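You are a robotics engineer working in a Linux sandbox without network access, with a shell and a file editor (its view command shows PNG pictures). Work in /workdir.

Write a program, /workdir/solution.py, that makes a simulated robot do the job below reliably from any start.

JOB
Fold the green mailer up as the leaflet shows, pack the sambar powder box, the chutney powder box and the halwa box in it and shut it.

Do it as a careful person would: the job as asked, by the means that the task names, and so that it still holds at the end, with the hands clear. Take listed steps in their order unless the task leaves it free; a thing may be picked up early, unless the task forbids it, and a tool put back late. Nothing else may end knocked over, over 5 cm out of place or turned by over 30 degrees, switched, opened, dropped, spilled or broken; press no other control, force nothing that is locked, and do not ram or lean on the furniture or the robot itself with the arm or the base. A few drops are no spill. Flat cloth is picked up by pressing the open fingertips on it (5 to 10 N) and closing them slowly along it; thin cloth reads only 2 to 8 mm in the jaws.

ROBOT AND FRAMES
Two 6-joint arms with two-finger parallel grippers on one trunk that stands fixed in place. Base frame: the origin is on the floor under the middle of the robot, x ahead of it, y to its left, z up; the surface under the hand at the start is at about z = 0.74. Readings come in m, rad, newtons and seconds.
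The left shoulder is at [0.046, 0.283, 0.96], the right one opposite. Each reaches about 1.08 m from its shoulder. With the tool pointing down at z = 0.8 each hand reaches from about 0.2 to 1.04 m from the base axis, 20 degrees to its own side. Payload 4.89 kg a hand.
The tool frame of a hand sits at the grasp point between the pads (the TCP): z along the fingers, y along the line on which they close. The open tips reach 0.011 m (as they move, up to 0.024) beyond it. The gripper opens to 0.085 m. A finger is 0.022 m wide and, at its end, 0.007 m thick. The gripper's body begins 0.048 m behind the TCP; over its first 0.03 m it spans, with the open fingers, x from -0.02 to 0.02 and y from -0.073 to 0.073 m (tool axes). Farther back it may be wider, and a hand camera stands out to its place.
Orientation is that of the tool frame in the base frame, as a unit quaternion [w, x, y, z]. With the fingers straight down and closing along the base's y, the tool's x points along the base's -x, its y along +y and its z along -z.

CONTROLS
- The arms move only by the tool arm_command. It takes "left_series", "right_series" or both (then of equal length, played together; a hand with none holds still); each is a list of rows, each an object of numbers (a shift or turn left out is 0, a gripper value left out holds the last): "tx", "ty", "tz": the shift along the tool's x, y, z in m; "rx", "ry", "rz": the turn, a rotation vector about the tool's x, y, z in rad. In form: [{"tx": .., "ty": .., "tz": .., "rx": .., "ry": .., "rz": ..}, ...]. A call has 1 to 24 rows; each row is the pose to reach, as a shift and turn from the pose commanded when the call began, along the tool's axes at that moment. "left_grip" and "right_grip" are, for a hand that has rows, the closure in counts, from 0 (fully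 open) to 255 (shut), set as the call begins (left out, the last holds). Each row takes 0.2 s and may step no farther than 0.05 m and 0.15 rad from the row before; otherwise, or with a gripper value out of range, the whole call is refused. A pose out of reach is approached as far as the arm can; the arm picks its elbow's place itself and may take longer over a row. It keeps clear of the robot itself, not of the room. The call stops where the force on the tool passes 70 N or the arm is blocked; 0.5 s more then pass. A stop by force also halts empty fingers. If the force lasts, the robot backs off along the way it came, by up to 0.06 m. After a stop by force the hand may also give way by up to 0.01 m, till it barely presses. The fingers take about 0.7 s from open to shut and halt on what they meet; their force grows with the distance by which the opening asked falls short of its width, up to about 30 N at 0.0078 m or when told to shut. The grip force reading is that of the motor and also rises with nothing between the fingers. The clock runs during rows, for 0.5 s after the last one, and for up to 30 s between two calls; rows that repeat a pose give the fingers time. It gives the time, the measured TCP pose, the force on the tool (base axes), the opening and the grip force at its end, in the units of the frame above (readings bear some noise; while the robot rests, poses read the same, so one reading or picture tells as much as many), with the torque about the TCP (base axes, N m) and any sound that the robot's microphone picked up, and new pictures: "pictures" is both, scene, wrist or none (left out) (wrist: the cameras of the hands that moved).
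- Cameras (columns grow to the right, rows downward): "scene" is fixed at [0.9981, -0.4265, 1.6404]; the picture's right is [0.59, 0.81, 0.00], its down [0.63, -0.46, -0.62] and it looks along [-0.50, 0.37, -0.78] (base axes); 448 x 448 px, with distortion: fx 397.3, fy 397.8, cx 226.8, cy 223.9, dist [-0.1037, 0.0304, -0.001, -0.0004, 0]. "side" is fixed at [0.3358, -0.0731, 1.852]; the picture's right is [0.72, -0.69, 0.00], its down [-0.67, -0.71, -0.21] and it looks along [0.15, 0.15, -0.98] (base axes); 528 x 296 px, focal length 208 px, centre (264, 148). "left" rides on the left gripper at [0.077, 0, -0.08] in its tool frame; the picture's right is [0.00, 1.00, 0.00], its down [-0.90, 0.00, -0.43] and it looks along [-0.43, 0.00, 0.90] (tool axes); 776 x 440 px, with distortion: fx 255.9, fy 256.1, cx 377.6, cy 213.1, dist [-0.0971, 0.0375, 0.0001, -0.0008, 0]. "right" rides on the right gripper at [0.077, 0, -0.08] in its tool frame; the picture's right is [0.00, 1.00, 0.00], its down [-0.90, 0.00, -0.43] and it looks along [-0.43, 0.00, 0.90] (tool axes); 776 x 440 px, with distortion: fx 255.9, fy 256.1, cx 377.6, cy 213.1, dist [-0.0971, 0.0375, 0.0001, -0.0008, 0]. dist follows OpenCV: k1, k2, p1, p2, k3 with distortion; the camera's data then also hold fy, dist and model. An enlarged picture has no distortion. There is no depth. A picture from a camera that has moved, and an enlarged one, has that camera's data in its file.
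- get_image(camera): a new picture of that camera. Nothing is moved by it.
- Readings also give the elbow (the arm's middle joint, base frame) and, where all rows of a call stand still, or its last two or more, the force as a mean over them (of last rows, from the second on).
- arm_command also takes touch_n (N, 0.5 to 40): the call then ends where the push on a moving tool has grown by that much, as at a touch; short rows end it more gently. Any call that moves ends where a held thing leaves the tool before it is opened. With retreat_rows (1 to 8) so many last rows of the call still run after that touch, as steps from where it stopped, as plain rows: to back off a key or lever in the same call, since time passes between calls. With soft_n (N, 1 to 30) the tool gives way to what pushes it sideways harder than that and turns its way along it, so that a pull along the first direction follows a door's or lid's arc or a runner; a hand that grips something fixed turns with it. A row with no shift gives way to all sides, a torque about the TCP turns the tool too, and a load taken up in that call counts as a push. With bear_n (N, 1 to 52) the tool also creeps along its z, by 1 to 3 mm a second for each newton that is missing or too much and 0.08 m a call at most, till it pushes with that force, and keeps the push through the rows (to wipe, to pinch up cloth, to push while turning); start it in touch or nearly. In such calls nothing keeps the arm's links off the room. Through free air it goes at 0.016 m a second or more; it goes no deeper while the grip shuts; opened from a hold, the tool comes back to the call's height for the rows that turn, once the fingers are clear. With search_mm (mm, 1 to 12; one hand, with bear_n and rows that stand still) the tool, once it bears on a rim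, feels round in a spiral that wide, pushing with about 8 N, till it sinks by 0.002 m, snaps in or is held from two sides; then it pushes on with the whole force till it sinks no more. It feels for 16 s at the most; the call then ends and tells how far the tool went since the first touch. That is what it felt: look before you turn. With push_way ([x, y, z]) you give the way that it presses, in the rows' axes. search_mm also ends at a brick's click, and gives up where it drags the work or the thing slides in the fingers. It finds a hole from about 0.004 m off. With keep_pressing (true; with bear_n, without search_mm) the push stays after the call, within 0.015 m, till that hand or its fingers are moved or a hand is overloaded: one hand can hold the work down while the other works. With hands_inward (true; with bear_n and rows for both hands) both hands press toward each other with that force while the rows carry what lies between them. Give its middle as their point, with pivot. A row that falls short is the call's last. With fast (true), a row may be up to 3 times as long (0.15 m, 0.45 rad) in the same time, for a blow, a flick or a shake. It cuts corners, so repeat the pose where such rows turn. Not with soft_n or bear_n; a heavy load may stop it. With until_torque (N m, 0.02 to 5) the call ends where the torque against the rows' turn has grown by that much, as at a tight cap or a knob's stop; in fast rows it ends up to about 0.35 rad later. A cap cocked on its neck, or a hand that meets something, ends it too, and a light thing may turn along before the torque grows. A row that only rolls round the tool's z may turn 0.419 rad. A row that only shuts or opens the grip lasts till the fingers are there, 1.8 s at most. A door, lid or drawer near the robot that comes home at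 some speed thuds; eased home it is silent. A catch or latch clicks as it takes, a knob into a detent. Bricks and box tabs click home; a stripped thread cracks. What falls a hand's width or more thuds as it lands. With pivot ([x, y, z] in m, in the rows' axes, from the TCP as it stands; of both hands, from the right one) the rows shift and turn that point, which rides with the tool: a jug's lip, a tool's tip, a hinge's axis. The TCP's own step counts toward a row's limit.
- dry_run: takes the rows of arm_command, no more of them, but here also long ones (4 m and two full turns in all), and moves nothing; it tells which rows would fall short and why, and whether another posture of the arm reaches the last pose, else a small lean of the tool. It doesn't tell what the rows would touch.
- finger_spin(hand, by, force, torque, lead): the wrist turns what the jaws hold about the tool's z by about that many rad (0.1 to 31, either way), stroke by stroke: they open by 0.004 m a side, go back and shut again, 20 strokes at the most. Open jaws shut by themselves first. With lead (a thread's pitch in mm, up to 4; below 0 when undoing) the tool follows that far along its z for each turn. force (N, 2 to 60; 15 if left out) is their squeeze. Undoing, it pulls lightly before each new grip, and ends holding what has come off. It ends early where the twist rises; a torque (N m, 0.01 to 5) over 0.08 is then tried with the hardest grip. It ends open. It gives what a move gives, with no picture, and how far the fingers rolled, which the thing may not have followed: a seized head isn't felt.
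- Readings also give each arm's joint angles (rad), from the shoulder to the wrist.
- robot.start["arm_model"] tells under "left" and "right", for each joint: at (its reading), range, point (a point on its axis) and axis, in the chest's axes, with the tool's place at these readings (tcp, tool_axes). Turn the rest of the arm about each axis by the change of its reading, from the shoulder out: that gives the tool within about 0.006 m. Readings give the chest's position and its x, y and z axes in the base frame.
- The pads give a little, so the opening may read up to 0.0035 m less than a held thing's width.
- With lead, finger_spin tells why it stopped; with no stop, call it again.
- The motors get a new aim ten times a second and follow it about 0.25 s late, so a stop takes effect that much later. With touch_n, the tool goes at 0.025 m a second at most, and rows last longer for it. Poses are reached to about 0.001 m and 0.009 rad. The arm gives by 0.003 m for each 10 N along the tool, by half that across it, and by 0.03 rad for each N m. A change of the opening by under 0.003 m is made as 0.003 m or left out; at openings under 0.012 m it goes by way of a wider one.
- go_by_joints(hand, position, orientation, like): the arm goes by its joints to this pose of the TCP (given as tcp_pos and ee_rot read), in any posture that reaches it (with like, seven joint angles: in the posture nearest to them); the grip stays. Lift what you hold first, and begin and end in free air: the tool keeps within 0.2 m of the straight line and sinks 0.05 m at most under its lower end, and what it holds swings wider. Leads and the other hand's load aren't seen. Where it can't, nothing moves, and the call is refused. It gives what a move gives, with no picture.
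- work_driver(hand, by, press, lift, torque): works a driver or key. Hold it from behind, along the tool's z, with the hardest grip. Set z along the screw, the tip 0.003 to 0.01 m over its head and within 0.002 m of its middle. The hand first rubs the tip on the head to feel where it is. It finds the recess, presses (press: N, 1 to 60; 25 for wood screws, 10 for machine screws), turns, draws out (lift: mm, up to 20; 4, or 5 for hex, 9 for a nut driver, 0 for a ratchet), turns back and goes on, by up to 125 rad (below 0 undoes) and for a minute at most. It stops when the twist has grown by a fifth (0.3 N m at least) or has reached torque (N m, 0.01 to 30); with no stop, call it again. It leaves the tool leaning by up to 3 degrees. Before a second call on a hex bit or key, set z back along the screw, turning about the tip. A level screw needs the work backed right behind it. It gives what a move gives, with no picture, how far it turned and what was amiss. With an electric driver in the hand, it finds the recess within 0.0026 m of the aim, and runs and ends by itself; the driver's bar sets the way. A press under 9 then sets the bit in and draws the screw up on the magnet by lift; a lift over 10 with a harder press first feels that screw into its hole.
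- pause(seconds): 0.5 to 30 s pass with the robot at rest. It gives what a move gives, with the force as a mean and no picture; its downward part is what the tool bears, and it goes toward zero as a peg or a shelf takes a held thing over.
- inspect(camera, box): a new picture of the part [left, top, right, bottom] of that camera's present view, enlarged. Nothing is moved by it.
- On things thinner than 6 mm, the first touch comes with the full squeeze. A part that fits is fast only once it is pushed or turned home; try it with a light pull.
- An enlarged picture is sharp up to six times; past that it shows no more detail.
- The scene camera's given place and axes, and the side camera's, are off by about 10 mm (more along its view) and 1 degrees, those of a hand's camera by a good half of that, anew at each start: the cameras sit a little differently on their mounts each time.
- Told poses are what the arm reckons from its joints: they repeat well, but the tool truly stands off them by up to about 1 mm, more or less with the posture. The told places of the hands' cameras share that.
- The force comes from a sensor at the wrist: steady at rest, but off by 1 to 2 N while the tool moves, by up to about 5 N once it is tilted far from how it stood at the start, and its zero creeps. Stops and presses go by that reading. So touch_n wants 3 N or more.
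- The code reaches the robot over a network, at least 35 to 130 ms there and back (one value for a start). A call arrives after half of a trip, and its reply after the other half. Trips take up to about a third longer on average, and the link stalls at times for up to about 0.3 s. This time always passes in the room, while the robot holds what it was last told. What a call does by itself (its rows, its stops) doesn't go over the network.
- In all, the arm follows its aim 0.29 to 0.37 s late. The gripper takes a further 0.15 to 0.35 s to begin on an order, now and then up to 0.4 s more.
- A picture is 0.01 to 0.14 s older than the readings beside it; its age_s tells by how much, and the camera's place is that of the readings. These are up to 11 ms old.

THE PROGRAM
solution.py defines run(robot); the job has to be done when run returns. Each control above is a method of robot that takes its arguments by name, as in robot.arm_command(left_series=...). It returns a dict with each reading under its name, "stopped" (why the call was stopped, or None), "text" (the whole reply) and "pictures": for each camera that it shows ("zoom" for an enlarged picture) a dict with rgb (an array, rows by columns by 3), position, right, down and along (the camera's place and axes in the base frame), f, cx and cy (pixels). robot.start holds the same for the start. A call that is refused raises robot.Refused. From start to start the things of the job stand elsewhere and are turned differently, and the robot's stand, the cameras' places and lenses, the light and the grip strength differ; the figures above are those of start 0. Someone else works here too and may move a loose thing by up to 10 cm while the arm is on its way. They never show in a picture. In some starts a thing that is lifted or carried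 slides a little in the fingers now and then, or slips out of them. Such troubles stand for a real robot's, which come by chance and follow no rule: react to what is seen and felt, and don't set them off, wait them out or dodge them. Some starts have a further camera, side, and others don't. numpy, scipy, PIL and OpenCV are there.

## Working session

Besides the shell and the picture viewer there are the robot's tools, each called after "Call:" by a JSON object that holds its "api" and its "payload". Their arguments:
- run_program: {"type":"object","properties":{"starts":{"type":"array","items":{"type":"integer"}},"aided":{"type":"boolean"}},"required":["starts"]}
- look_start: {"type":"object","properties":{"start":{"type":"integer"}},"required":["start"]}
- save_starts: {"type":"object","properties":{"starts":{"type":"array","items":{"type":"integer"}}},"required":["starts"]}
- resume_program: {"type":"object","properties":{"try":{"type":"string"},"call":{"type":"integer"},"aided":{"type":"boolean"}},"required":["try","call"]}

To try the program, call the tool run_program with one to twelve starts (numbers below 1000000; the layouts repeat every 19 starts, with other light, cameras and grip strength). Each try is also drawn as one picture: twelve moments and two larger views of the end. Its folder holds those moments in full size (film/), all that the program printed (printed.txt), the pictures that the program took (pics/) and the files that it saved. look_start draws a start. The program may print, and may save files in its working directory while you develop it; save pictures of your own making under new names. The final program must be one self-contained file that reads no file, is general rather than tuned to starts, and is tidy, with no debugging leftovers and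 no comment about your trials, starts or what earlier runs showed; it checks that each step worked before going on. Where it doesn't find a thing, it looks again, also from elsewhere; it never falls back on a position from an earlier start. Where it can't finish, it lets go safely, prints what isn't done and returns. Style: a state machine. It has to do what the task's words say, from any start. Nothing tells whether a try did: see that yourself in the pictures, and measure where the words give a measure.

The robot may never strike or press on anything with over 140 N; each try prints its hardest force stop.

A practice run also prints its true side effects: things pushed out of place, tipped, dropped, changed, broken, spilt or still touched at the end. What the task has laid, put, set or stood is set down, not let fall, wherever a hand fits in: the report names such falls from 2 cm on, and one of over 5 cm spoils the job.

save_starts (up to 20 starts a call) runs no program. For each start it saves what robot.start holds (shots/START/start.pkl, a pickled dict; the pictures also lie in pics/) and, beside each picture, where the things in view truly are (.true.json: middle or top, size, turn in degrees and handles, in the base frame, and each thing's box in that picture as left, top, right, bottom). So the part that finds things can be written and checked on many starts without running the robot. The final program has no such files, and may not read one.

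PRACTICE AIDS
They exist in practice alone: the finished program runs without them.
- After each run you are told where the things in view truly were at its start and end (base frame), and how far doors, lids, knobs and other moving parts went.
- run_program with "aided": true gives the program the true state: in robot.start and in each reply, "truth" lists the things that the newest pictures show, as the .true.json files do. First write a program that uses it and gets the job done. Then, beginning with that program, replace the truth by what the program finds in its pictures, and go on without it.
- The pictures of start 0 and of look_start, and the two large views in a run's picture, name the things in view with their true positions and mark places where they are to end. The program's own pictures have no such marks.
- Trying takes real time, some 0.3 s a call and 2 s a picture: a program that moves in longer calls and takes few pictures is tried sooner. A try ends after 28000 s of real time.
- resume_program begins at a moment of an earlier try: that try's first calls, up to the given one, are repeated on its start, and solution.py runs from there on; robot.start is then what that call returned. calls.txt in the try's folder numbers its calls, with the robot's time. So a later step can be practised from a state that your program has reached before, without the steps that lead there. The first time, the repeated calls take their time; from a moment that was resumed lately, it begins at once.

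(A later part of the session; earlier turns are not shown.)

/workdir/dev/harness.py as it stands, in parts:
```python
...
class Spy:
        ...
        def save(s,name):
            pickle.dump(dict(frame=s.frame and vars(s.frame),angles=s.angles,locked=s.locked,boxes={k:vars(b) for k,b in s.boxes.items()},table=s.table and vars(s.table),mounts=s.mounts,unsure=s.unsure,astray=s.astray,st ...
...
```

```bash
cd /workdir && cat src/50_folding.py
```

```text
# ---------------------------------------------------------------- folding

DWELL = 6.0                             # s for which a fold is kept, so that it takes its set
ROLL_TILT = 12.0                        # degrees by which the hand that rolls a side wall leans to the front
ROLL_GAP = 40.0                         # mm between the fingers that wipe a side wall down
SLIDE_LEAN = 22.0                       # degrees by which the hands that slide the blank lean outwards, so as not to dig in
TAKEN_ALONG = 0.75                      # share of the pressing fingertips' turn that the flat blank follows
BLANK_ENDS = np.array([[(205, 0, 0), (-205, 0, 0)], [(0, 266, 0), (0, -88, 0)],
                       [(120, 190, 0), (-130, -88, 0)], [(-120, 190, 0), (130, -88, 0)]])


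class Folding(Hands):
    """The moves that make the tray."""

    def slide_blank(self, goal):
        """Press on two far ends of the flat blank, and take it one stroke towards a goal."""
        missing = wrap(goal.yaw - self.frame.yaw) / TAKEN_ALONG
        swing = missing / max(1, np.ceil(abs(missing) / 56.0))
        start, end = self.frame.to_base(MIDDLE), goal.to_base(MIDDLE)
        turning = min(end[0], self.table.turning_x()) if abs(swing) > 12 else end[0]
        corner = (turning, start[1]) if turning < start[0] else (start[0], end[1])
        stops = [Frame(*start[:2], -swing / 2), Frame(*corner, -swing / 2), Frame(turning, end[1], -swing / 2),
                 Frame(turning, end[1], swing / 2)] + [Frame(*end[:2], swing / 2)] * int(swing == missing)
        pairs = stops[0].from_base(self.frame.to_base(BLANK_ENDS))
        ends = max(pairs, key=lambda pair: abs(unit(pair[0] - pair[1])[1]))
        spots = dict(zip(HANDS, sorted(ends, key=lambda spot: -spot[1])))
        axes = {hand: attitude(-150 * side, SLIDE_LEAN, 30 * side) for hand, side in SIDES.items()}
        tips = {hand: leading_corner(axes[hand], -UP) for hand in HANDS}

        def pressing(hand, frame, z):
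            return frame.pose(spots[hand] + z * UP, axes[hand], tips[hand])

        self.follow_all({hand: self.over(hand, pressing(hand, stops[0], 23), 120.0)
                         + [pressing(hand, stops[0], z) for z in (12, 8, 6, 4, 2, 0, -1)] for hand in HANDS}, 0.0)
        levels = {hand: self.where(hand, tips[hand])[2] for hand in HANDS}
        self.note(f"levels {levels['left']:.1f} {levels['right']:.1f}")
        if not all(0.0 < level < 2 * CARD for level in levels.values()):
            raise Trouble("the fingertips are not on the blank")
        self.arms.loaded = dict.fromkeys(HANDS, True)
        frames = stops[:1] * 2 + [frame for one, two in zip(stops, stops[1:]) for frame in one.way_to(two)]
        ways = {hand: [pressing(hand, frame, levels[hand] - 1.8) for frame in frames] for hand in HANDS}
        self.arms.move(ways, step=0.006, touch_n=30.0)
        self.note(f"stroke {(self.arms.reading['stopped'] or '')[:40]}")
        reached = frames[np.argmin([np.linalg.norm(place - self.arms.pose("left")[0]) for place, _ in ways["left"]])]
        yaw = self.frame.yaw + TAKEN_ALONG * (reached.yaw - stops[0].yaw)
        self.frame = Frame(reached.x, reached.y, yaw).moved(*-MIDDLE[:2])
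        self.note("slid")
        self.let_go(*HANDS)

    def prise(self, hand, edge, inward, radius, force, last=60.0):
        """Bend a short flat flap up by its cut edge, on the friction of the fingertips."""
        edge, inward = np.array([*edge, 0.0]), np.array([*inward, 0.0])
        axes = attitude(np.degrees(np.arctan2(-inward[1], -inward[0])))
        corner = leading_corner(axes, inward)

        def at(point):
            return self.pose(point, axes, corner)

        outside = edge - 8 * inward
        self.follow(hand, self.over(hand, at(outside + 15 * UP), 90.0)
                    + [at(outside + z * UP) for z in (8, 5, 3.5, 2, 0.5, -1, -2.5, -4)], 0.0)
        self.arms.loaded[hand] = True
        level = self.where(hand, corner)[2]
        beyond_table = level < -2.5
        edge[2] = outside[2] = 0.8 if beyond_table else level + 0.4
        self.follow(hand, [at(outside)] * 2 + [at(edge + inward * force / STIFFNESS)], step=0.006)
        found = (self.where(hand, corner) - edge) @ inward
        felt = self.push(hand) @ inward
        lead = (2 * force - felt) / STIFFNESS - found
        self.note(f"edge found {found:.1f} felt {felt:.1f} lead {lead:.1f} level {edge[2]:.1f}")
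        edge += found * inward

        def raised(angle):
            return edge + radius * ((1 - cos(angle)) * inward + sin(angle) * UP)

        self.follow(hand, [at(raised(a) + lead * (cos(0.8 * a) * inward - sin(0.8 * a) * UP))
                           for a in span(0, last, 5)])
        self.note("prised")
        self.follow(hand, [at(raised(last - 10) - 6 * inward), at(outside + 45 * UP)])
        self.arms.loaded[hand] = False

    def swing(self, hand, wall, x, end, shape):
        """Bring a fingertip under the raised end of a wall and push the wall upright."""
        way = -1 if wall == "front" else 1
        poses = []
        for angle in span(self.angles[wall], 100, 5):
            axes = attitude(90 * way, np.interp(angle, (0, 50), (10, 18)), 90 * way)
            edge = self.spot(end[0], x, end[1], **shape(angle))
            overlap = min(np.interp(angle, (30, 100), (25, 18)), edge[2] - 4.0)
            poses.append(self.pose(edge + overlap * axes[:, 2], axes, tip(0, -PAD_HALF_WIDTH)))
        outside = (poses[0][0] + self.frame.axes @ (0, 0.012 * way, 0), poses[0][1])
        above = [(outside[0] + z * UP, outside[1]) for z in (0.018, 0.008, 0.003, 0.0)]
        way_in = self.over(hand, above[0], self.spot(end[0], x, end[1])[2] + 50.0)
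        self.expect({wall: 86.0})
        self.follow(hand, way_in + above[1:] + poses, 0.0)
        self.note("swung")

    def overbend(self, hand, wall, x, end, last):
        """Lay an upright wall far over and keep it there, so that it springs back to upright."""
        way = -1 if wall == "front" else 1

        def behind(angle):
            axes = attitude(90 * way, np.interp(angle, (60, 100, 140), (35, 18, 10)), 90 * way)
            point = self.spot(end[0], x, end[1], **{wall: angle})
            return self.pose(point - (0, way, 0), axes, tip(0, -PAD_HALF_WIDTH))

        self.follow(hand, [behind(angle) for angle in span(102, last, 7)])
        self.arms.loaded[hand] = True
        self.arms.rest(DWELL)
        self.note("overbent")
        place, axes = behind(70)
        self.follow(hand, [behind(angle) for angle in span(last - 10, 70, 14)]
                    + [(place + self.frame.axes @ (0, 0.025 * way, 0.02), axes)])
        self.arms.loaded[hand] = False
        self.angles.update({f"{side} {wall} ear": -10.0 for side in SIDES})

    def raise_front(self):
        self.hold("right", (20, 25, CARD), attitude(90, 22, 90), OPEN, 38.0)
        if self.angle("front") < 12:
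            self.expect({"front": 26.0})
            self.prise("left", (-26, -LID_Y), (0, 1), HEIGHT, 15.0)
            self.confirm("left")
        if self.angle("front") >= 12:
            self.swing("left", "front", -26.0, ("front", -LID_Y), lambda angle: {"front": angle})
            self.overbend("left", "front", -26.0, ("front", 7 - LID_Y), 149.0)
        self.let_go(*HANDS)

    def raise_tuck(self):
        self.hold("left", (-15, 150, CARD), attitude(-90, 18, -90), OPEN, 38.0)
        self.expect({"tuck": 24.0})
        self.prise("right", (20, END_Y), (0, -1), END_Y - TUCK_Y, 14.0, 55.0)
        self.let_go(*HANDS)

    def raise_back(self):
        self.hold("left", (-158, -15, CARD), attitude(180, 30, 180), 40.0, 30.0)
        back, lid = (self.angles.setdefault(name, 0.0) for name in ("back", "lid"))
        self.swing("right", "back", -30.0, ("tuck", END_Y),
                   lambda angle: {"back": angle, "lid": min(lid + angle - back, max(lid, 10.0))})
        corner = self.spot("lid", -30, TUCK_Y, back=100, lid=8) + (0, 2, 0)
        self.follow("right", [self.pose(corner, attitude(90, 18, 90), tip(0, -PAD_HALF_WIDTH))])
        self.angles["lid"] = 0.0
        self.overbend("right", "back", -30.0, ("lid", LID_Y + 9), 152.0)
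        self.angles["lid"] = 6.0
        self.follow("right", [self.pose((230, 130, 110), attitude(0, 20, 0))])
        self.let_go("left")

    def sideways(self, hand, lean, bearing=0.0):
        """Tool axes for a hand that reaches in from its own side, the camera to the front."""
        side = SIDES[hand]
        return turn("z", side * bearing) @ attitude(-90, lean, 90 - 90 * side)

    def fold_ear(self, hand, wall):
        side, way = SIDES[hand], (-1 if wall == "front" else 1)
        name = f"{hand} {wall} ear"
        radius = 42 if wall == "back" else 35
        axes = self.sideways(hand, 54, -8 if wall == "back" else 0)

        def behind(angle):
            point, panel = on_panel({**self.angles, name: angle}, name, side * (EAR_X + radius), way * (HALF_WIDTH + 17))
            corner = leading_corner(axes, panel[:, 2])
            point[2] = 11.0 + (axes @ (corner - leading_corner(axes, -UP)))[2]
            return self.pose(point + np.interp(angle, (110, 150), (0, 2)) * panel[:, 2], axes, corner)

        def drawn_back(pose, by):
            return pose[0] - by * pose[1][:, 2], pose[1]

        poses = [behind(angle) for angle in span(min(self.angle(name), -10.0) - 22, 152, 10)]
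        self.expect({name: 89.0})
        self.follow(hand, self.over(hand, drawn_back(poses[0], 0.07), 110.0) + poses, 0.0)
        self.arms.rest(DWELL)
        self.follow(hand, [behind(angle) for angle in span(135, 80, 18)] + [drawn_back(behind(80), 0.09)])

    def square_back(self, hand):
        """Push the back wall up against the stop that its ear makes."""
        side = SIDES[hand]
        axes = self.sideways(hand, 54, 28)
        corner = leading_corner(axes, np.array([0.0, -1.0, 0.0]))

        def behind(y, x=88.0):
            return self.pose((side * x, HALF_WIDTH + y, 48), axes, corner)

        self.follow(hand, [behind(0, 210), behind(35, 170), behind(22), behind(8), behind(-3)])
        self.arms.rest(DWELL)
        self.follow(hand, [behind(25), behind(35, 170), behind(0, 220)])
        self.angles["back"] = 85.0

    def raise_flap(self, hand, grip):
        """Tip the tray, put a finger under the side flap and stand the flap up."""
        side, holder = SIDES[hand], other(hand)
        edge = np.array([-side * HALF_LENGTH, 0.0, 0.0])
        inward = np.array([-side, 0.0, 0.0])

        def tipped(angle):
            tilt = turn("y", -side * angle)
            return self.pose(edge + tilt @ (grip[0] - edge), tilt @ grip[1])

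        def under(angle, gap=0.0):
            axes = (turn("x", np.interp(angle, (35, 85), (5, ROLL_TILT)))
                    @ attitude(-90, np.interp(angle, (25, 80), (35, 0)), 90 - 90 * side))
            bends = {f"{hand} outer": angle, f"{hand} top": 3, f"{hand} inner": 3}
            end = on_panel(bends, f"{hand} inner", side * END_X, 0.0)[0]
            back = tip(gap, 0, np.sign(inward @ axes[:, 1]) * (gap / 2 + PAD_THICKNESS))
            return self.pose(end + 18 * axes[:, 2], axes, back)

        first = under(17)
        outside = (first[0] - self.frame.axes @ inward * 0.025, first[1])
        self.follow(hand, self.over(hand, outside, 120.0), 0.0)
        self.follow(holder, [tipped(angle) for angle in (3, 6, 9)])
        self.expect({f"{hand} outer": 60.0, f"{hand} top": 45.0, f"{hand} inner": 55.0})
        self.follow(hand, [first, under(20)])
        self.arms.loaded[hand] = True
        self.follow_all({holder: [tipped(angle) for angle in (7, 5, 3, 1.5, 0)],
                         hand: [under(angle) for angle in (22, 24, 26, 28, 30)]})
        self.follow(hand, [under(angle) for angle in span(36, 72, 9)])
        self.follow(hand, [under(angle, ROLL_GAP) for angle in (76, 80, 85, 90)], ROLL_GAP)
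        self.note("upright")

    def roll_flap(self, hand):
        """Wipe the upright flap's upper half in and down, and press its tabs home with the palm."""
        side = SIDES[hand]
        upright, leaning = (turn("x", tilt) @ attitude(-90) for tilt in (ROLL_TILT, 38.0))
        way = np.sign(-side * upright[0, 1])

        def on_wall(bend):
            bends = {f"{hand} outer": 90, f"{hand} top": 0.62 * bend, f"{hand} inner": 0.38 * bend}
            point = on_panel(bends, f"{hand} inner", side * (INNER_X + ROLL_GAP - 2), 0.0)[0]
            return self.pose(point, upright, tip(ROLL_GAP, PAD_HALF_WIDTH, way * (ROLL_GAP / 2 + PAD_THICKNESS)))

        def astride(gap, *heights, axes=upright, y=0.0):
            outer_pad = tip(gap, PAD_HALF_WIDTH, -way * gap / 2)
            return [self.pose((side * (HALF_LENGTH + 2), y, z), axes, outer_pad) for z in heights]

        def low(gap, *heights):
            return astride(gap, *heights, axes=leaning, y=12.0)

        def press(*squeezes):
            clicks = self.arms.clicks
            self.follow(hand, low(10, 15, 15, 15, 11, 7, 4), squeezes[0])
            for squeeze in squeezes:
                if self.arms.gap(hand) < 12.0 and self.arms.clicks < clicks + 2:
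                    self.shift(hand, -UP * np.clip(44.0 + self.push(hand)[2], -5.0, 35.0) / STIFFNESS, gap=squeeze, step=0.003)
                    self.arms.rest()
                    self.note(f"pressed, gap {self.arms.gap(hand):.1f} z {self.where(hand, tip(9, 11))[2]:.1f} squeeze {squeeze}")
            self.follow(hand, low(12, 12, 20), 15.0)

        self.follow(hand, [on_wall(bend) for bend in span(12, 82, 14)] + astride(ROLL_GAP, 66, 54, 42, 30))
        self.note("wiped")
        self.follow(hand, astride(29, 28, 28), 29.0)
        goal = self.arms.clicks + 2
        for squeeze in (8.3, 9.3, 7.3) * 2:
            self.follow(hand, astride(19, 28, 29, 30), 19.0)
            self.follow(hand, astride(11, *span(32, 42, 2)), 3.0)
            self.follow(hand, astride(12, 40, 38) + low(12, 34, 22, 15), 12.5)
            press(squeeze, 3.0, 9.3)
            if self.arms.clicks >= goal:
                press(9.3)
                break
            self.follow(hand, low(12, 38))
        self.arms.loaded[hand] = False
        self.follow(hand, low(14, 50, 90), 26.0)
        self.note("rolled")
        if self.arms.clicks < goal - 1:
            raise Trouble(f"the {hand} wall's tabs did not click home")
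        home = {"outer": 89.5, "top": 86.0, "inner": 94.0, "front ear": 89.5, "back ear": 89.5}
        self.angles.update({f"{hand} {part}": angle for part, angle in home.items()})
        self.locked.update(f"{hand} {part}" for part in home)
        self.unsure = {name: former for name, former in self.unsure.items() if name not in self.locked}
        if f"{other(hand)} inner" in self.locked:
            self.angles.update(front=89.5, back=89.5)
            self.locked.update(("front", "back"))
```

```bash
cd /workdir && cat src/40_hands.py src/80_job.py
```

```text
# ---------------------------------------------------------------- looking and holding

STIFFNESS = 2.3                         # N for each mm that a hand is held off its aim
CAMERA_PLACE = np.array([0.077, 0.0, -0.08])    # in the tool's frame
SURE, SEEN = 0.75, 0.45                 # shares of the model's edges that are found in the pictures
# bearing, elevation and distance of the hand cameras; the low ones show a gap under the lid
HIGH_STANDS = ((130.0, 50.0, 0.43), (105.0, 58.0, 0.45), (145.0, 60.0, 0.4))
LOW_STANDS = ((108.0, 26.0, 0.36), (95.0, 32.0, 0.38), (120.0, 40.0, 0.4))


def other(hand):
    return "left" if hand == "right" else "right"


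def looking_at(target, bearing, elevation, distance):
    """The hand's pose that has its camera look at a point (base frame), clear of the fingers."""
    axes = attitude(bearing, 78.0 - elevation, bearing)
    away = np.array([cos(elevation) * cos(bearing), cos(elevation) * sin(bearing), sin(elevation)])
    return target + distance * away - axes @ CAMERA_PLACE, axes


class Hands:
    """What is known of the scene, and the moves that all steps share, told in the mailer's frame."""

    def __init__(self, arms):
        self.arms = arms
        self.mounts = {hand: np.zeros(6) for hand in HANDS}
        self.frame = None
        self.holder = None
        self.angles = {}
        self.unsure = {}
        self.locked = set()
        self.boxes = {}
        self.astray = set()
        self.table = None

    def pose(self, point, axes, tool_point=None):
        return self.frame.pose(point, axes, tool_point)

    def where(self, hand, tool_point):
        place, axes = self.arms.pose(hand)
        return self.frame.from_base(place + axes @ tool_point / 1000.0)

    def push(self, hand):
        """The force with which a hand pushes."""
        return -self.frame.axes.T @ self.arms.force(hand)

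    def spot(self, name, x, y, **angles):
        return on_panel({**self.angles, **angles}, name, x, y)[0]

    def angle(self, name):
        return self.angles.get(name, 0.0)

    def slope(self):
        """The angle through which the lid has come from lying flat."""
        return self.angle("back") + self.angle("lid")

    def shift(self, hand, vector, **options):
        return self.arms.shift(hand, self.frame.axes @ vector / 1000.0, **options)

    def follow(self, hand, poses, gap=None, **options):
        self.follow_all({hand: poses}, gap, **options)

    def follow_all(self, ways, gap=None, **options):
        stopped = self.arms.move(ways, gap, **options)
        if stopped:
            raise Trouble(f"a move was stopped ({stopped})")

    def over(self, hand, pose, height):
        """The way to a pose that goes up, across at a height (mm) and down."""
        (here, axes), level = self.arms.aim[hand], TABLE_Z + height / 1000.0
        way = [(np.r_[here[:2], level], axes)] if here[2] < level else []
        return way + ([(np.r_[pose[0][:2], level], pose[1])] if pose[0][2] < level else []) + [pose]

    def reach(self, hand, pose, gap=None, height=130.0):
        self.follow(hand, self.over(hand, pose, height), gap)

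    def views(self, *hands):
        self.arms.rest()
        return [View(self.arms.picture(hand), self.mounts[hand]) for hand in hands]

    def views_from(self, poses, height=200.0):
        self.follow_all({hand: self.over(hand, pose, height) for hand, pose in poses.items()}, 0.0)
        return self.views(*poses)

    def station(self, hand, stand=HIGH_STANDS[0]):
        """Where a hand stands to look at the mailer."""
        bearing, elevation, distance = stand
        return looking_at(self.frame.to_base((0, 40, 30)), -SIDES[hand] * bearing, elevation, distance)

    def expect(self, angles):
        """Note the angles at which some creases are about to stand; the next look tests them."""
        self.unsure.update({name: self.angle(name) for name in angles})
        self.angles.update(angles)

    def measure(self, views):
        """Fit the mailer to some pictures; tells whether it fits."""
        free = [name for name in self.angles if name not in self.locked]
        fits = []
        for lost in (False, True):
            shape = Shape(self.frame, self.angles)
            shape, share = fit_shape(views, search_place(views, shape) if lost else shape, free)
            doubtful = [name for name in PANELS if name in (free if lost else self.unsure)]
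            for name in doubtful:
                shape = search_angle(views, shape, name, self.unsure.get(name, 0.0), 40.0 if lost else 10.0)
            fits.append(fit_shape(views, shape, free) if doubtful else (shape, share))
            if fits[0][1] > SURE:
                break
        shape, share = fits[-1] if fits[-1][1] > fits[0][1] + 0.08 else fits[0]
        if share > SEEN:
            self.frame, self.angles, self.unsure = shape.frame, shape.angles, {}
        return share > SEEN

    def look(self, *hands):
        """Measure the mailer from the hands' stations, and from other places if need be."""
        for stand in LOW_STANDS if self.slope() > 160 else HIGH_STANDS:
            if self.measure(self.views_from({hand: self.station(hand, stand) for hand in hands})):
                return
        raise Trouble("the mailer does not look as it should")

    def confirm(self, hand):
        """Have the free hand see that the held mailer is where it is taken to be."""
        frame, angles, unsure = self.frame, self.angles, self.unsure
        self.look(hand)
        if not self.frame.is_near(frame, 9.0, 4.0):
            raise Trouble("the mailer has been moved")
        self.frame, self.angles = frame, {**angles, **{name: self.angles[name] for name in unsure}}

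    def touch_down(self, hand, depth):
        if not self.shift(hand, -depth * UP, touch_n=4.0):
            raise Trouble(f"the {hand} hand felt nothing under it")

    def hold(self, hand, point, axes, gap, force, height=130.0):
        """Pin the mailer to the table with the fingertips, and have the other hand see that it lies still."""
        above = [self.pose(np.add(point, z * UP), axes, leading_corner(axes, -UP, gap)) for z in (20, 9, 5)]
        self.follow(hand, self.over(hand, above[0], height) + above[1:], gap)
        self.touch_down(hand, 12.0)
        self.holder, self.arms.loaded[hand] = hand, True
        along = self.frame.axes.T @ self.arms.aim[hand][1][:, 2]
        self.shift(hand, unit(along - 0.7 * UP) * force / 2.5)
        missing = -force * UP - self.push(hand)
        if np.linalg.norm(missing) > 0.15 * force:
            self.shift(hand, missing / 3.0)
        self.confirm(other(hand))

    def unload(self, hand):
        """The pose at which a pressing hand stands, to go to before it is lifted."""
        self.arms.loaded[hand] = False
        place, axes = self.arms.pose(hand)
        return place + 0.002 * UP, axes

    def let_go(self, *hands, height=110.0):
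        poses = {hand: self.unload(hand) for hand in hands}
        self.follow_all({hand: [(place, axes), (place + height / 1000.0 * UP, axes)] for hand, (place, axes) in poses.items()})

    def pinch(self, hand, goal=None):
        """Take the front wall between the fingers, and slide the mailer to a goal; gives the grip."""
        side = SIDES[hand]
        point, axes = np.array([55.0 * side, -HALF_WIDTH, 32.0]), attitude(90 - 90 * side)
        self.reach(hand, self.pose(self.spot("front", 55.0 * side, -LID_Y + 8) * (1, 1, 0) + 32 * UP, axes), 44.0)
        self.follow(hand, [self.pose(point, axes)], 0.0)
        self.arms.rest()
        self.holder, self.arms.loaded[hand] = hand, True
        self.note(f"pinched {self.arms.gap(hand):.1f}")
        if not 1.2 < self.arms.gap(hand) < 5.0:
            raise Trouble("the front wall is not between the fingers")
        self.angles["front"] = 90.0
        if goal and not self.frame.is_near(goal, 10.0, 2.0):
            self.follow(hand, [frame.pose(point, axes) for frame in self.frame.way_to(goal)])
            self.frame = goal
        return point, axes

    def unpinch(self, hand):
        self.arms.grip(hand, 30.0)
        self.arms.loaded[hand] = False
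        self.shift(hand, 90 * UP)

    def draw_back(self):
        """Open the hands that are near the table a little, and draw them out along their fingers, the holding one last."""
        for hand in sorted(HANDS, key=lambda hand: hand == self.holder):
            place, axes = self.unload(hand)
            if place[2] < TABLE_Z + 0.26:
                self.arms.go(hand, [(place, axes)], self.arms.gap(hand) + 14.0)
                self.arms.go(hand, [(place - 0.05 * axes[:, 2], axes), (place - 0.09 * axes[:, 2] + 0.03 * UP, axes)])

    def note(self, text):
        pass
# ---------------------------------------------------------------- the job

# state: (what it does, how often it may be entered)
STATES = {
    "survey": ("finding the mailer and the boxes", 3),
    "clear": ("setting the boxes aside", 12),
    "align": ("turning the blank to face the robot", 20),
    "front": ("folding the front wall", 7),
    "back": ("folding the back wall", 10),
    "ears": ("folding the ears", 9),
    "sides": ("rolling the side walls", 8),
    "pack": ("packing the boxes", 18),
    "wings": ("folding the lid's wings", 8),
    "shut": ("shutting the lid", 10),
}
SURVEY_STANDS = (((0.40, 0.30), 180.0, 78.0), ((0.60, 0.06), 90.0, 55.0), ((0.68, 0.22), 180.0, 52.0))


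class Job(Closing):
    """The state machine. After each move the mailer is measured; a state then acts again or names the next."""

    def __init__(self, arms):
        super().__init__(arms)
        self.tries = Counter()
        self.pressed_home = False

    def run(self, state="survey"):
        order, moved = list(STATES), False
        while self.tries[state] < STATES[state][1]:
            self.tries[state] += 1
            try:
                if moved and self.table:
                    self.look(*HANDS)
                moved = not getattr(self, state)()
            except (Trouble, self.arms.robot.Refused) as trouble:
                print(f"While {STATES[state][0]}: {trouble}")
                self.recover()
                moved = True
            if not moved and state == order[-1]:
                print("The mailer is folded, packed and shut.")
                return
            if not moved:
                state = order[order.index(state) + 1]
        print("Not done:", ", ".join(STATES[name][0] for name in order[order.index(state):]))

    def recover(self):
        """Put down what is carried, and get both hands clear of the work."""
        self.note("recover")
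        try:
            for hand in filter(self.holds_box, list(self.arms.carrying)):
                self.put_back(hand)
        except Trouble as trouble:
            print(f"While putting a box back: {trouble}")
        self.astray.update(name for name, _ in self.arms.carrying.values())
        self.arms.carrying.clear()
        with suppress(Trouble):
            self.draw_back()

    def survey(self):
        """Calibrate the hand cameras on the blank, and map the table."""
        views, nearer = [], 0.04 * (self.tries["survey"] - 1)
        for (x, y), bearing, elevation in SURVEY_STANDS:
            views += self.views_from({hand: looking_at(np.array([x + nearer, -side * y, TABLE_Z]), -side * bearing, elevation, 0.46)
                                      for hand, side in SIDES.items()}, 300.0)
        blank, share = fit_shape(views, search_blank(views), mounts=list(self.mounts.values()))
        if share < 0.8:
            return False
        self.frame = blank.frame
        self.boxes = search_boxes(views, BOXES)
        for name in BOXES.keys() - self.boxes.keys():
            self.find_box(name)
        self.table = Table(views, self.frame, self.boxes.values())
        self.note(f"surveyed {share:.2f} near {self.table.near:.3f} far {self.table.far[88:152].min():.3f} turning {self.table.turning_x():.3f}")
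        return True

    def clear(self):
        for name in sorted(self.astray):
            self.find_box(name)
        crowding = [name for name, box in self.boxes.items() if abs(box.y) < WORKING_HALF_WIDTH]
        if crowding:
            self.set_aside(max(crowding, key=lambda name: abs(self.boxes[name].y)))
        return not crowding

    def align(self):
        goal = self.table.place(0.52, 0.16, 0.315)
        if self.frame.is_near(goal, 16.0, 5.0):
            return True
        self.slide_blank(goal)
        return False

    def front(self):
        if self.angle("front") > 76:
            return True
        self.raise_front()
        return False

    def back(self):
        goal = self.table.place(0.47, 0.085, 0.345)
        if self.angle("back") > 76:
            return True
        if not self.frame.is_near(goal, 12.0, 4.0):
            self.pinch("left", goal)
            self.unpinch("left")
        elif self.angle("tuck") < 12:
            self.raise_tuck()
        else:
            self.raise_back()
        return False

    def take_hold(self, hand):
        """Have the other hand hold the mailer at the working place; gives its grip."""
        grip = self.pinch(other(hand), self.table.place(0.47, 0.085, 0.25))
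        self.confirm(hand)
        return grip

    def ears(self):
        for hand in ("right", "left"):
            walls = [wall for wall in ("back", "front") if self.angle(f"{hand} {wall} ear") < 78]
            if walls:
                self.take_hold(hand)
                for wall in walls:
                    self.fold_ear(hand, wall)
                self.unpinch(other(hand))
                return False
        return True

    def sides(self):
        for hand in ("right", "left"):
            if f"{hand} inner" not in self.locked:
                grip = self.take_hold(hand)
                if self.angle("back") < 86:
                    self.square_back(hand)
                    self.note("squared")
                self.raise_flap(hand, grip)
                self.roll_flap(hand)
                self.unpinch(other(hand))
                return False
        return True

    def pack(self):
        self.see_tray()
        for name in sorted(self.astray):
            self.find_box(name)
        inside = self.in_tray()
        places, missing = sorted(inside.values()), [name for name in BOXES if name not in inside]
        if not missing:
            farthest = max(places, key=abs)
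            if abs(farthest) < 63 or self.tries["gather"] == 4:
                return True
            self.tries["gather"] += 1
            self.gather("right", np.sign(farthest))
        elif len(places) == 1 and abs(places[0]) < 33:
            self.spread("right", places[0] - np.copysign(44.0, places[0]))
        elif len(places) == 2 and 66 < np.ptp(places) < 104 + 2 * max(abs(np.mean(places)) - 7, 0):
            self.spread("right", np.mean(places))
        else:
            self.fetch(missing[0], 0.0 if len(places) == 2 else np.copysign(38.0, -sum(places, 1.0)))
        return False

    def wings(self):
        for hand in ("right", "left"):
            if self.angle(f"{hand} wing") < 89:
                self.take_hold(hand)
                self.fold_wing(hand, 157.0 + 3.0 * self.tries[f"{hand} wing"])
                self.tries[f"{hand} wing"] += 1
                self.unpinch(other(hand))
                return False
        return True

    def shut(self):
        if self.slope() > 174 and self.pressed_home:
            self.follow_all({hand: [self.station(hand)] for hand in HANDS})
            return True
        if self.slope() > 160:
            self.pressed_home = self.press_lid("left", min(16.0 + 8.0 * self.tries["press"], 40.0))
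            self.tries["press"] += 1
        elif self.angle("tuck") < 48:
            self.bend_tuck("left")
        elif self.slope() > 120:
            self.back_up("right")
            self.lower_lid("left")
            self.shift("right", np.array([15.0, 25.0, 60.0]))
        else:
            self.follow("right", [self.station("right", (100.0, 40.0, 0.45))])
            self.lower_lid("left")
        return False


def run(robot):
    Job(Arms(robot)).run()
```

View /workdir/runs/063_start223/film.png

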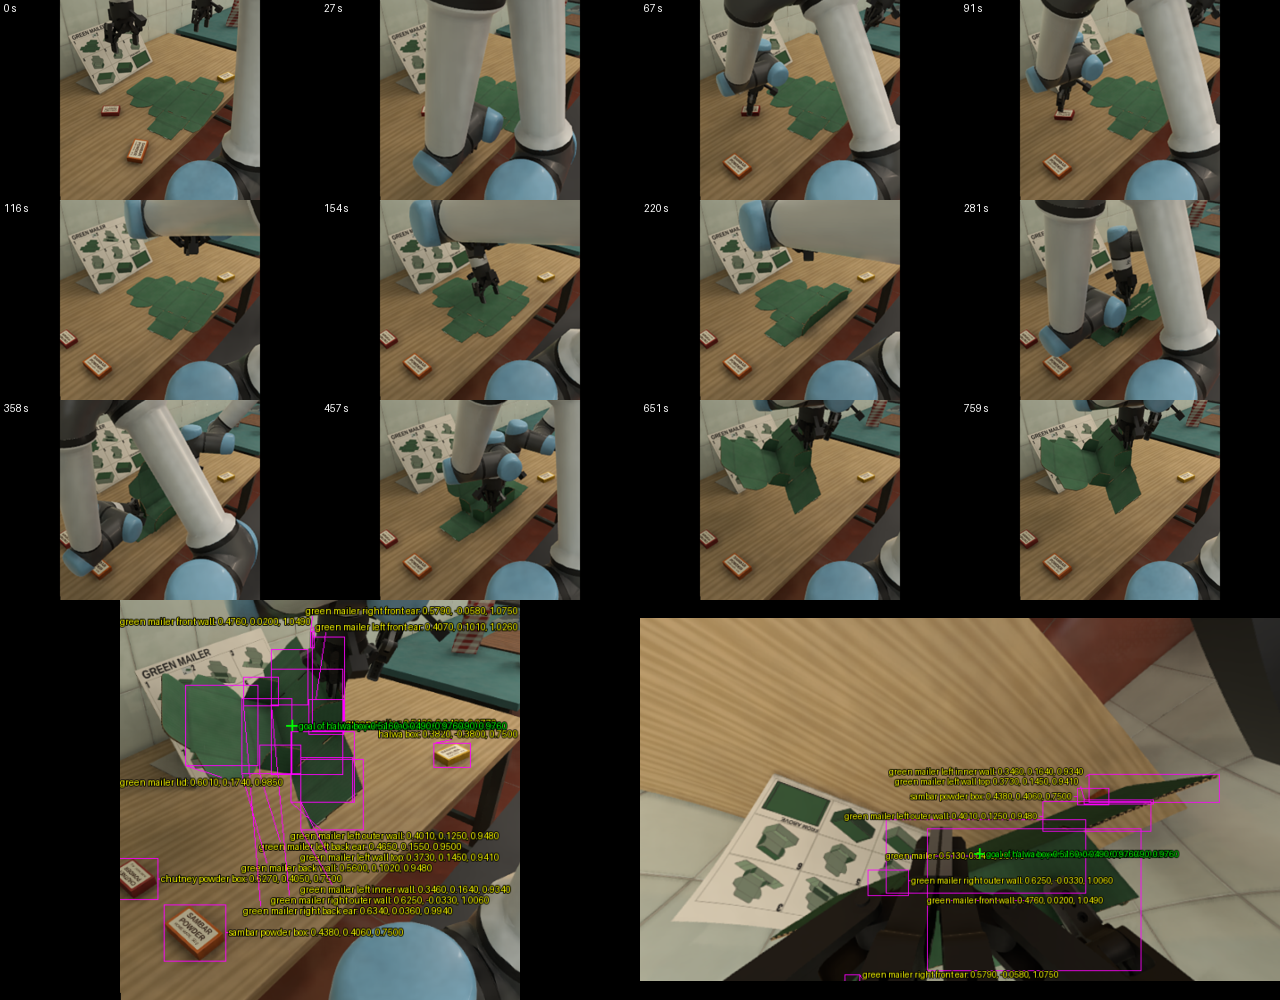

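```bash
cd /workdir && sed -n 225,325p runs/063_start223/calls.txt | cut -c1-220; ls runs/063_start223/film; cat src/20_arms.py
```

```text
225 440.8 s arm_command
226 442.7 s arm_command
227 443.7 s arm_command
228 444.8 s pause
229 446.1 s arm_command
230 447.2 s pause
231 448.9 s arm_command
232 450.0 s pause
233 451.9 s arm_command
234 452.8 s arm_command
235 454.8 s arm_command
236 456.8 s arm_command
237 459.1 s arm_command
238 461.1 s arm_command
239 462.1 s arm_command
240 463.1 s pause
241 464.5 s arm_command
242 465.6 s pause
243 468.6 s arm_command
244 469.6 s pause
245 471.5 s arm_command
246 472.5 s arm_command
247 474.4 s arm_command
248 476.4 s arm_command
249 478.8 s arm_command
250 480.7 s arm_command
251 481.7 s arm_command
252 482.7 s pause
253 484.1 s arm_command
254 485.2 s pause
255 486.8 s arm_command
256 487.9 s pause
257 489.8 s arm_command
258 490.7 s arm_command
259 492.7 s arm_command
260 494.6 s arm_command
261 497.0 s arm_command
262 499.0 s arm_command
263 500.0 s arm_command
264 501.0 s pause
265 502.7 s arm_command
266 503.7 s pause
267 506.4 s arm_command
268 508.1 s arm_command
269 510.8 s arm_command
270 512.7 s arm_command
271 513.8 s pause
272 513.9 s get_image
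273 513.9 s get_image
274 526.7 s arm_command
275 527.8 s pause
276 527.8 s get_image
277 527.9 s get_image
278 539.6 s arm_command
279 540.6 s pause
280 540.7 s get_image
281 540.8 s get_image
282 552.4 s arm_command
283 553.5 s pause
284 553.5 s get_image
285 553.6 s get_image
286 566.1 s arm_command
287 567.2 s pause
288 567.2 s get_image
289 567.3 s get_image
290 580.9 s arm_command
291 581.9 s pause
292 582.0 s get_image
293 582.1 s get_image
294 593.0 s arm_command
295 594.1 s pause
296 594.1 s get_image
297 594.2 s get_image
298 604.8 s arm_command
299 605.8 s pause
300 605.9 s get_image
301 606.0 s get_image
302 616.6 s arm_command
303 617.7 s pause
304 617.8 s get_image
305 617.8 s get_image
306 628.1 s arm_command
307 629.2 s pause
308 629.2 s get_image
309 629.3 s get_image
310 639.2 s arm_command
311 640.3 s pause
312 640.4 s get_image
313 640.4 s get_image
314 650.8 s arm_command
315 651.9 s pause
316 652.0 s get_image
317 652.0 s get_image
318 661.9 s arm_command
319 662.9 s pause
320 663.0 s get_image
321 663.1 s get_image
322 673.3 s arm_command
323 674.4 s pause
324 674.5 s get_image
325 674.5 s get_image
00_0s.png
01_27s.png
02_67s.png
03_91s.png
04_116s.png
05_154s.png
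06_220s.png
07_281s.png
08_358s.png
09_457s.png
10_651s.png
11_759s.png
# ---------------------------------------------------------------- the arms

ROLL_MIDDLE = {"left": -30.0, "right": 30.0}     # middle of each wrist's travel, degrees
FREE_FORCE = 2.5                                 # N; under it a hand counts as touching nothing


def split_attitude(hand, axes):
    """(lean vector, roll about the upright) of a tool, in radians."""
    pivot = np.cross((0.0, 0.0, -1.0), axes[:, 2])
    size = np.linalg.norm(pivot)
    lean = pivot * np.arctan2(size, -axes[2, 2]) / max(size, 1e-12)
    flat = Rotation.from_rotvec(-lean).as_matrix() @ axes @ DOWN
    roll = wrap(np.degrees(np.arctan2(flat[1, 0], flat[0, 0])), ROLL_MIDDLE[hand])
    return np.array([lean[0], lean[1], np.radians(roll)])


def arm_span(hand, pose):
    """The distance from shoulder to wrist that a pose takes; the elbow folds no closer than 0.15 m."""
    place, axes = pose
    wrist = place - 0.242 * axes[:, 2] - (0.06, -0.42 * SIDES[hand], 0.96)
    bearing = np.arctan2(wrist[1], wrist[0]) - SIDES[hand] * np.arcsin(min(0.134 / np.hypot(*wrist[:2]), 1.0))
    across = np.array([-np.sin(bearing), np.cos(bearing), 0.0])
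    return np.linalg.norm(wrist - (wrist @ across) * across - 0.1 * unit(np.cross(axes[:, 2], across)))


def join_attitude(parts):
    lean = Rotation.from_rotvec([parts[0], parts[1], 0.0]).as_matrix()
    return lean @ turn("z", np.degrees(parts[2])) @ DOWN


class Arms:
    """Both arms: poses go in, rows go out, and the pose last commanded is kept."""

    def __init__(self, robot):
        self.robot = robot
        self.reading = robot.start
        self.aim = {hand: self.pose(hand) for hand in HANDS}
        self.loaded = dict.fromkeys(HANDS, False)
        self.carrying = {}
        self.clicks = 0

    def pose(self, hand):
        w, x, y, z = self.reading[f"{hand}_ee_rot"]
        return np.array(self.reading[f"{hand}_tcp_pos"]), Rotation.from_quat([x, y, z, w]).as_matrix()

    def force(self, hand):
        return np.array(self.reading[f"{hand}_contact_force"])

    def gap(self, hand):
        return self.reading[f"{hand}_finger_gap"] * 1000.0

    def take(self, reading):
        self.reading = reading
        self.clicks += sum(line.count("click") for line in reading["text"].splitlines() if line.startswith("heard"))

    def picture(self, camera):
        return self.robot.get_image(camera=camera)["pictures"][camera]

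    def rest(self, seconds=0.5):
        self.take(self.robot.pause(seconds=seconds))

    def plan(self, ways, step):
        """The ways through the poses, cut into steps that one row may take; the hands keep in step."""
        plans, last = {hand: [] for hand in ways}, dict(self.aim)
        for index in range(max(map(len, ways.values()))):
            legs, count = {}, 1
            for hand, poses in ways.items():
                (p0, r0), (p1, r1) = last[hand], poses[min(index, len(poses) - 1)]
                a0, a1 = split_attitude(hand, r0), split_attitude(hand, r1)
                swing = np.hypot(np.linalg.norm((a1 - a0)[:2]), a1[2] - a0[2])
                count = max(count, int(np.ceil(max(np.linalg.norm(p1 - p0) / step, swing / 0.12))))
                legs[hand], last[hand] = (p0, p1, a0, a1), (p1, r1)
            for hand, (p0, p1, a0, a1) in legs.items():
                plans[hand] += [(p0 + (p1 - p0) * share, join_attitude(a0 + (a1 - a0) * share))
                                for share in np.arange(1, count + 1) / count]
        return plans

    def move(self, ways, gap=None, step=0.045, **options):
        """Take each hand through its poses; gives the reason of a stop, or None."""
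        for hand in ways:
            if np.linalg.norm(self.force(hand)) < FREE_FORCE and not self.loaded[hand]:
                self.aim[hand] = self.pose(hand)
        plans = self.plan(ways, step)
        length = len(plans[hand])
        for first in range(0, length, 24):
            part = {hand: rows[first:first + 24] for hand, rows in plans.items()}
            call = dict(options)
            for hand, rows in part.items():
                call[f"{hand}_series"] = [self.row(hand, pose) for pose in rows]
                if gap is not None and first == 0:
                    call[f"{hand}_grip"] = grip_counts(gap)
            self.take(self.robot.arm_command(**call))
            stopped = self.reading["stopped"]
            self.aim.update({hand: rows[-1] for hand, rows in part.items()})
            if stopped:
                self.aim = {hand: self.pose(hand) for hand in HANDS}
            if stopped and "left the tool" in stopped and not self.carrying:
                rest = {hand: self.remaining(hand, rows, first) for hand, rows in plans.items()}
                return self.move(rest, None, step, **options)
            if stopped:
                return stopped
            if any(map(self.falls_short, ways)):
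                self.aim = {hand: self.pose(hand) for hand in HANDS}
                raise Trouble("a pose is out of reach")
        return None

    def falls_short(self, hand):
        return np.linalg.norm(self.pose(hand)[0] - self.aim[hand][0]) > 0.015 + np.linalg.norm(self.force(hand)) / 1200

    def remaining(self, hand, rows, first):
        """The rows that lie beyond the one at which the hand stands."""
        place, axes = self.aim[hand]
        away = [np.linalg.norm(p - place) + 0.05 * np.linalg.norm(r - axes) for p, r in rows[first:first + 24]]
        return rows[min(first + int(np.argmin(away)) + 1, len(rows) - 1):]

    def row(self, hand, pose):
        place, axes = self.aim[hand]
        numbers = np.r_[axes.T @ (pose[0] - place), Rotation.from_matrix(axes.T @ pose[1]).as_rotvec()]
        return dict(zip(("tx", "ty", "tz", "rx", "ry", "rz"), map(float, numbers)))

    def go(self, hand, poses, gap=None, **options):
        return self.move({hand: poses}, gap, **options)

    def shift(self, hand, vector, **options):
        place, axes = self.aim[hand]
        return self.go(hand, [(place + vector, axes)], **options)

    def grip(self, hand, gap):
        self.go(hand, [self.aim[hand]], gap)


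def grip_counts(gap):
    return int(np.clip(round(255 * (1 - gap / OPEN)), 0, 255))
```

```bash
cd /workdir && ls runs/063_start223/pics | grep png | tail -52 | head -24; sed -n 165,226p runs/063_start223/calls.txt | cut -c1-220 | tr '\n' ';'
python - <<'E'
from PIL import Image
import glob
d='runs/063_start223/'
fs=[d+'pics/'+n for n in ('241_left.png','242_right.png','248_right.png','314_left.png','315_right.png')]+[d+'film/09_457s.png']
ims=[Image.open(f).convert('RGB') for f in fs]
W,H=776,440
s=Image.new('RGB',(2*W,3*H))
for i,im in enumerate(ims):
    im.thumbnail((W,H)); s.paste(im,((i%2)*W,(i//2)*H))
s.save('dev/v.png')
E
```

```text
181_right.png
195_left.png
196_right.png
204_right.png
219_left.png
220_right.png
226_left.png
241_left.png
242_right.png
248_right.png
314_left.png
315_right.png
318_left.png
319_right.png
323_left.png
324_right.png
327_left.png
328_right.png
331_left.png
332_right.png
336_left.png
337_right.png
340_left.png
341_right.png
165 297.3 s arm_command;166 298.9 s arm_command;167 300.0 s pause;168 301.4 s arm_command;169 302.3 s arm_command;170 303.4 s pause;171 303.4 s get_image;172 309.2 s arm_command;173 311.5 s arm_command;174 318.1 s pause;175 320.5 s arm_command;176 326.1 s arm_command;177 327.2 s arm_command;178 333.8 s pause;179 336.0 s arm_command;180 337.6 s arm_command;181 338.9 s arm_command;182 342.4 s arm_command;183 343.5 s pause;184 343.6 s get_image;185 343.6 s get_image;186 347.9 s arm_command;187 349.5 s arm_command;188 350.6 s pause;189 351.5 s arm_command;190 352.6 s pause;191 352.7 s get_image;192 358.4 s arm_command;193 360.8 s arm_command;194 367.3 s pause;195 369.7 s arm_command;196 375.2 s arm_command;197 376.4 s arm_command;198 383.0 s pause;199 385.3 s arm_command;200 386.7 s arm_command;201 388.1 s arm_command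;202 391.4 s arm_command;203 392.5 s pause;204 392.6 s get_image;205 392.6 s get_image;206 396.9 s arm_command;207 398.7 s arm_command;208 399.8 s pause;209 400.7 s arm_command;210 401.8 s pause;211 401.8 s get_image;212 410.7 s arm_command;213 417.2 s pause;214 419.0 s arm_command;215 421.9 s arm_command;216 423.5 s arm_command;217 424.6 s arm_command;218 426.4 s arm_command;219 428.2 s arm_command;220 429.7 s arm_command;221 432.5 s arm_command;222 434.4 s arm_command;223 435.7 s arm_command;224 438.4 s arm_command;225 440.8 s arm_command;226 442.7 s arm_command;
```

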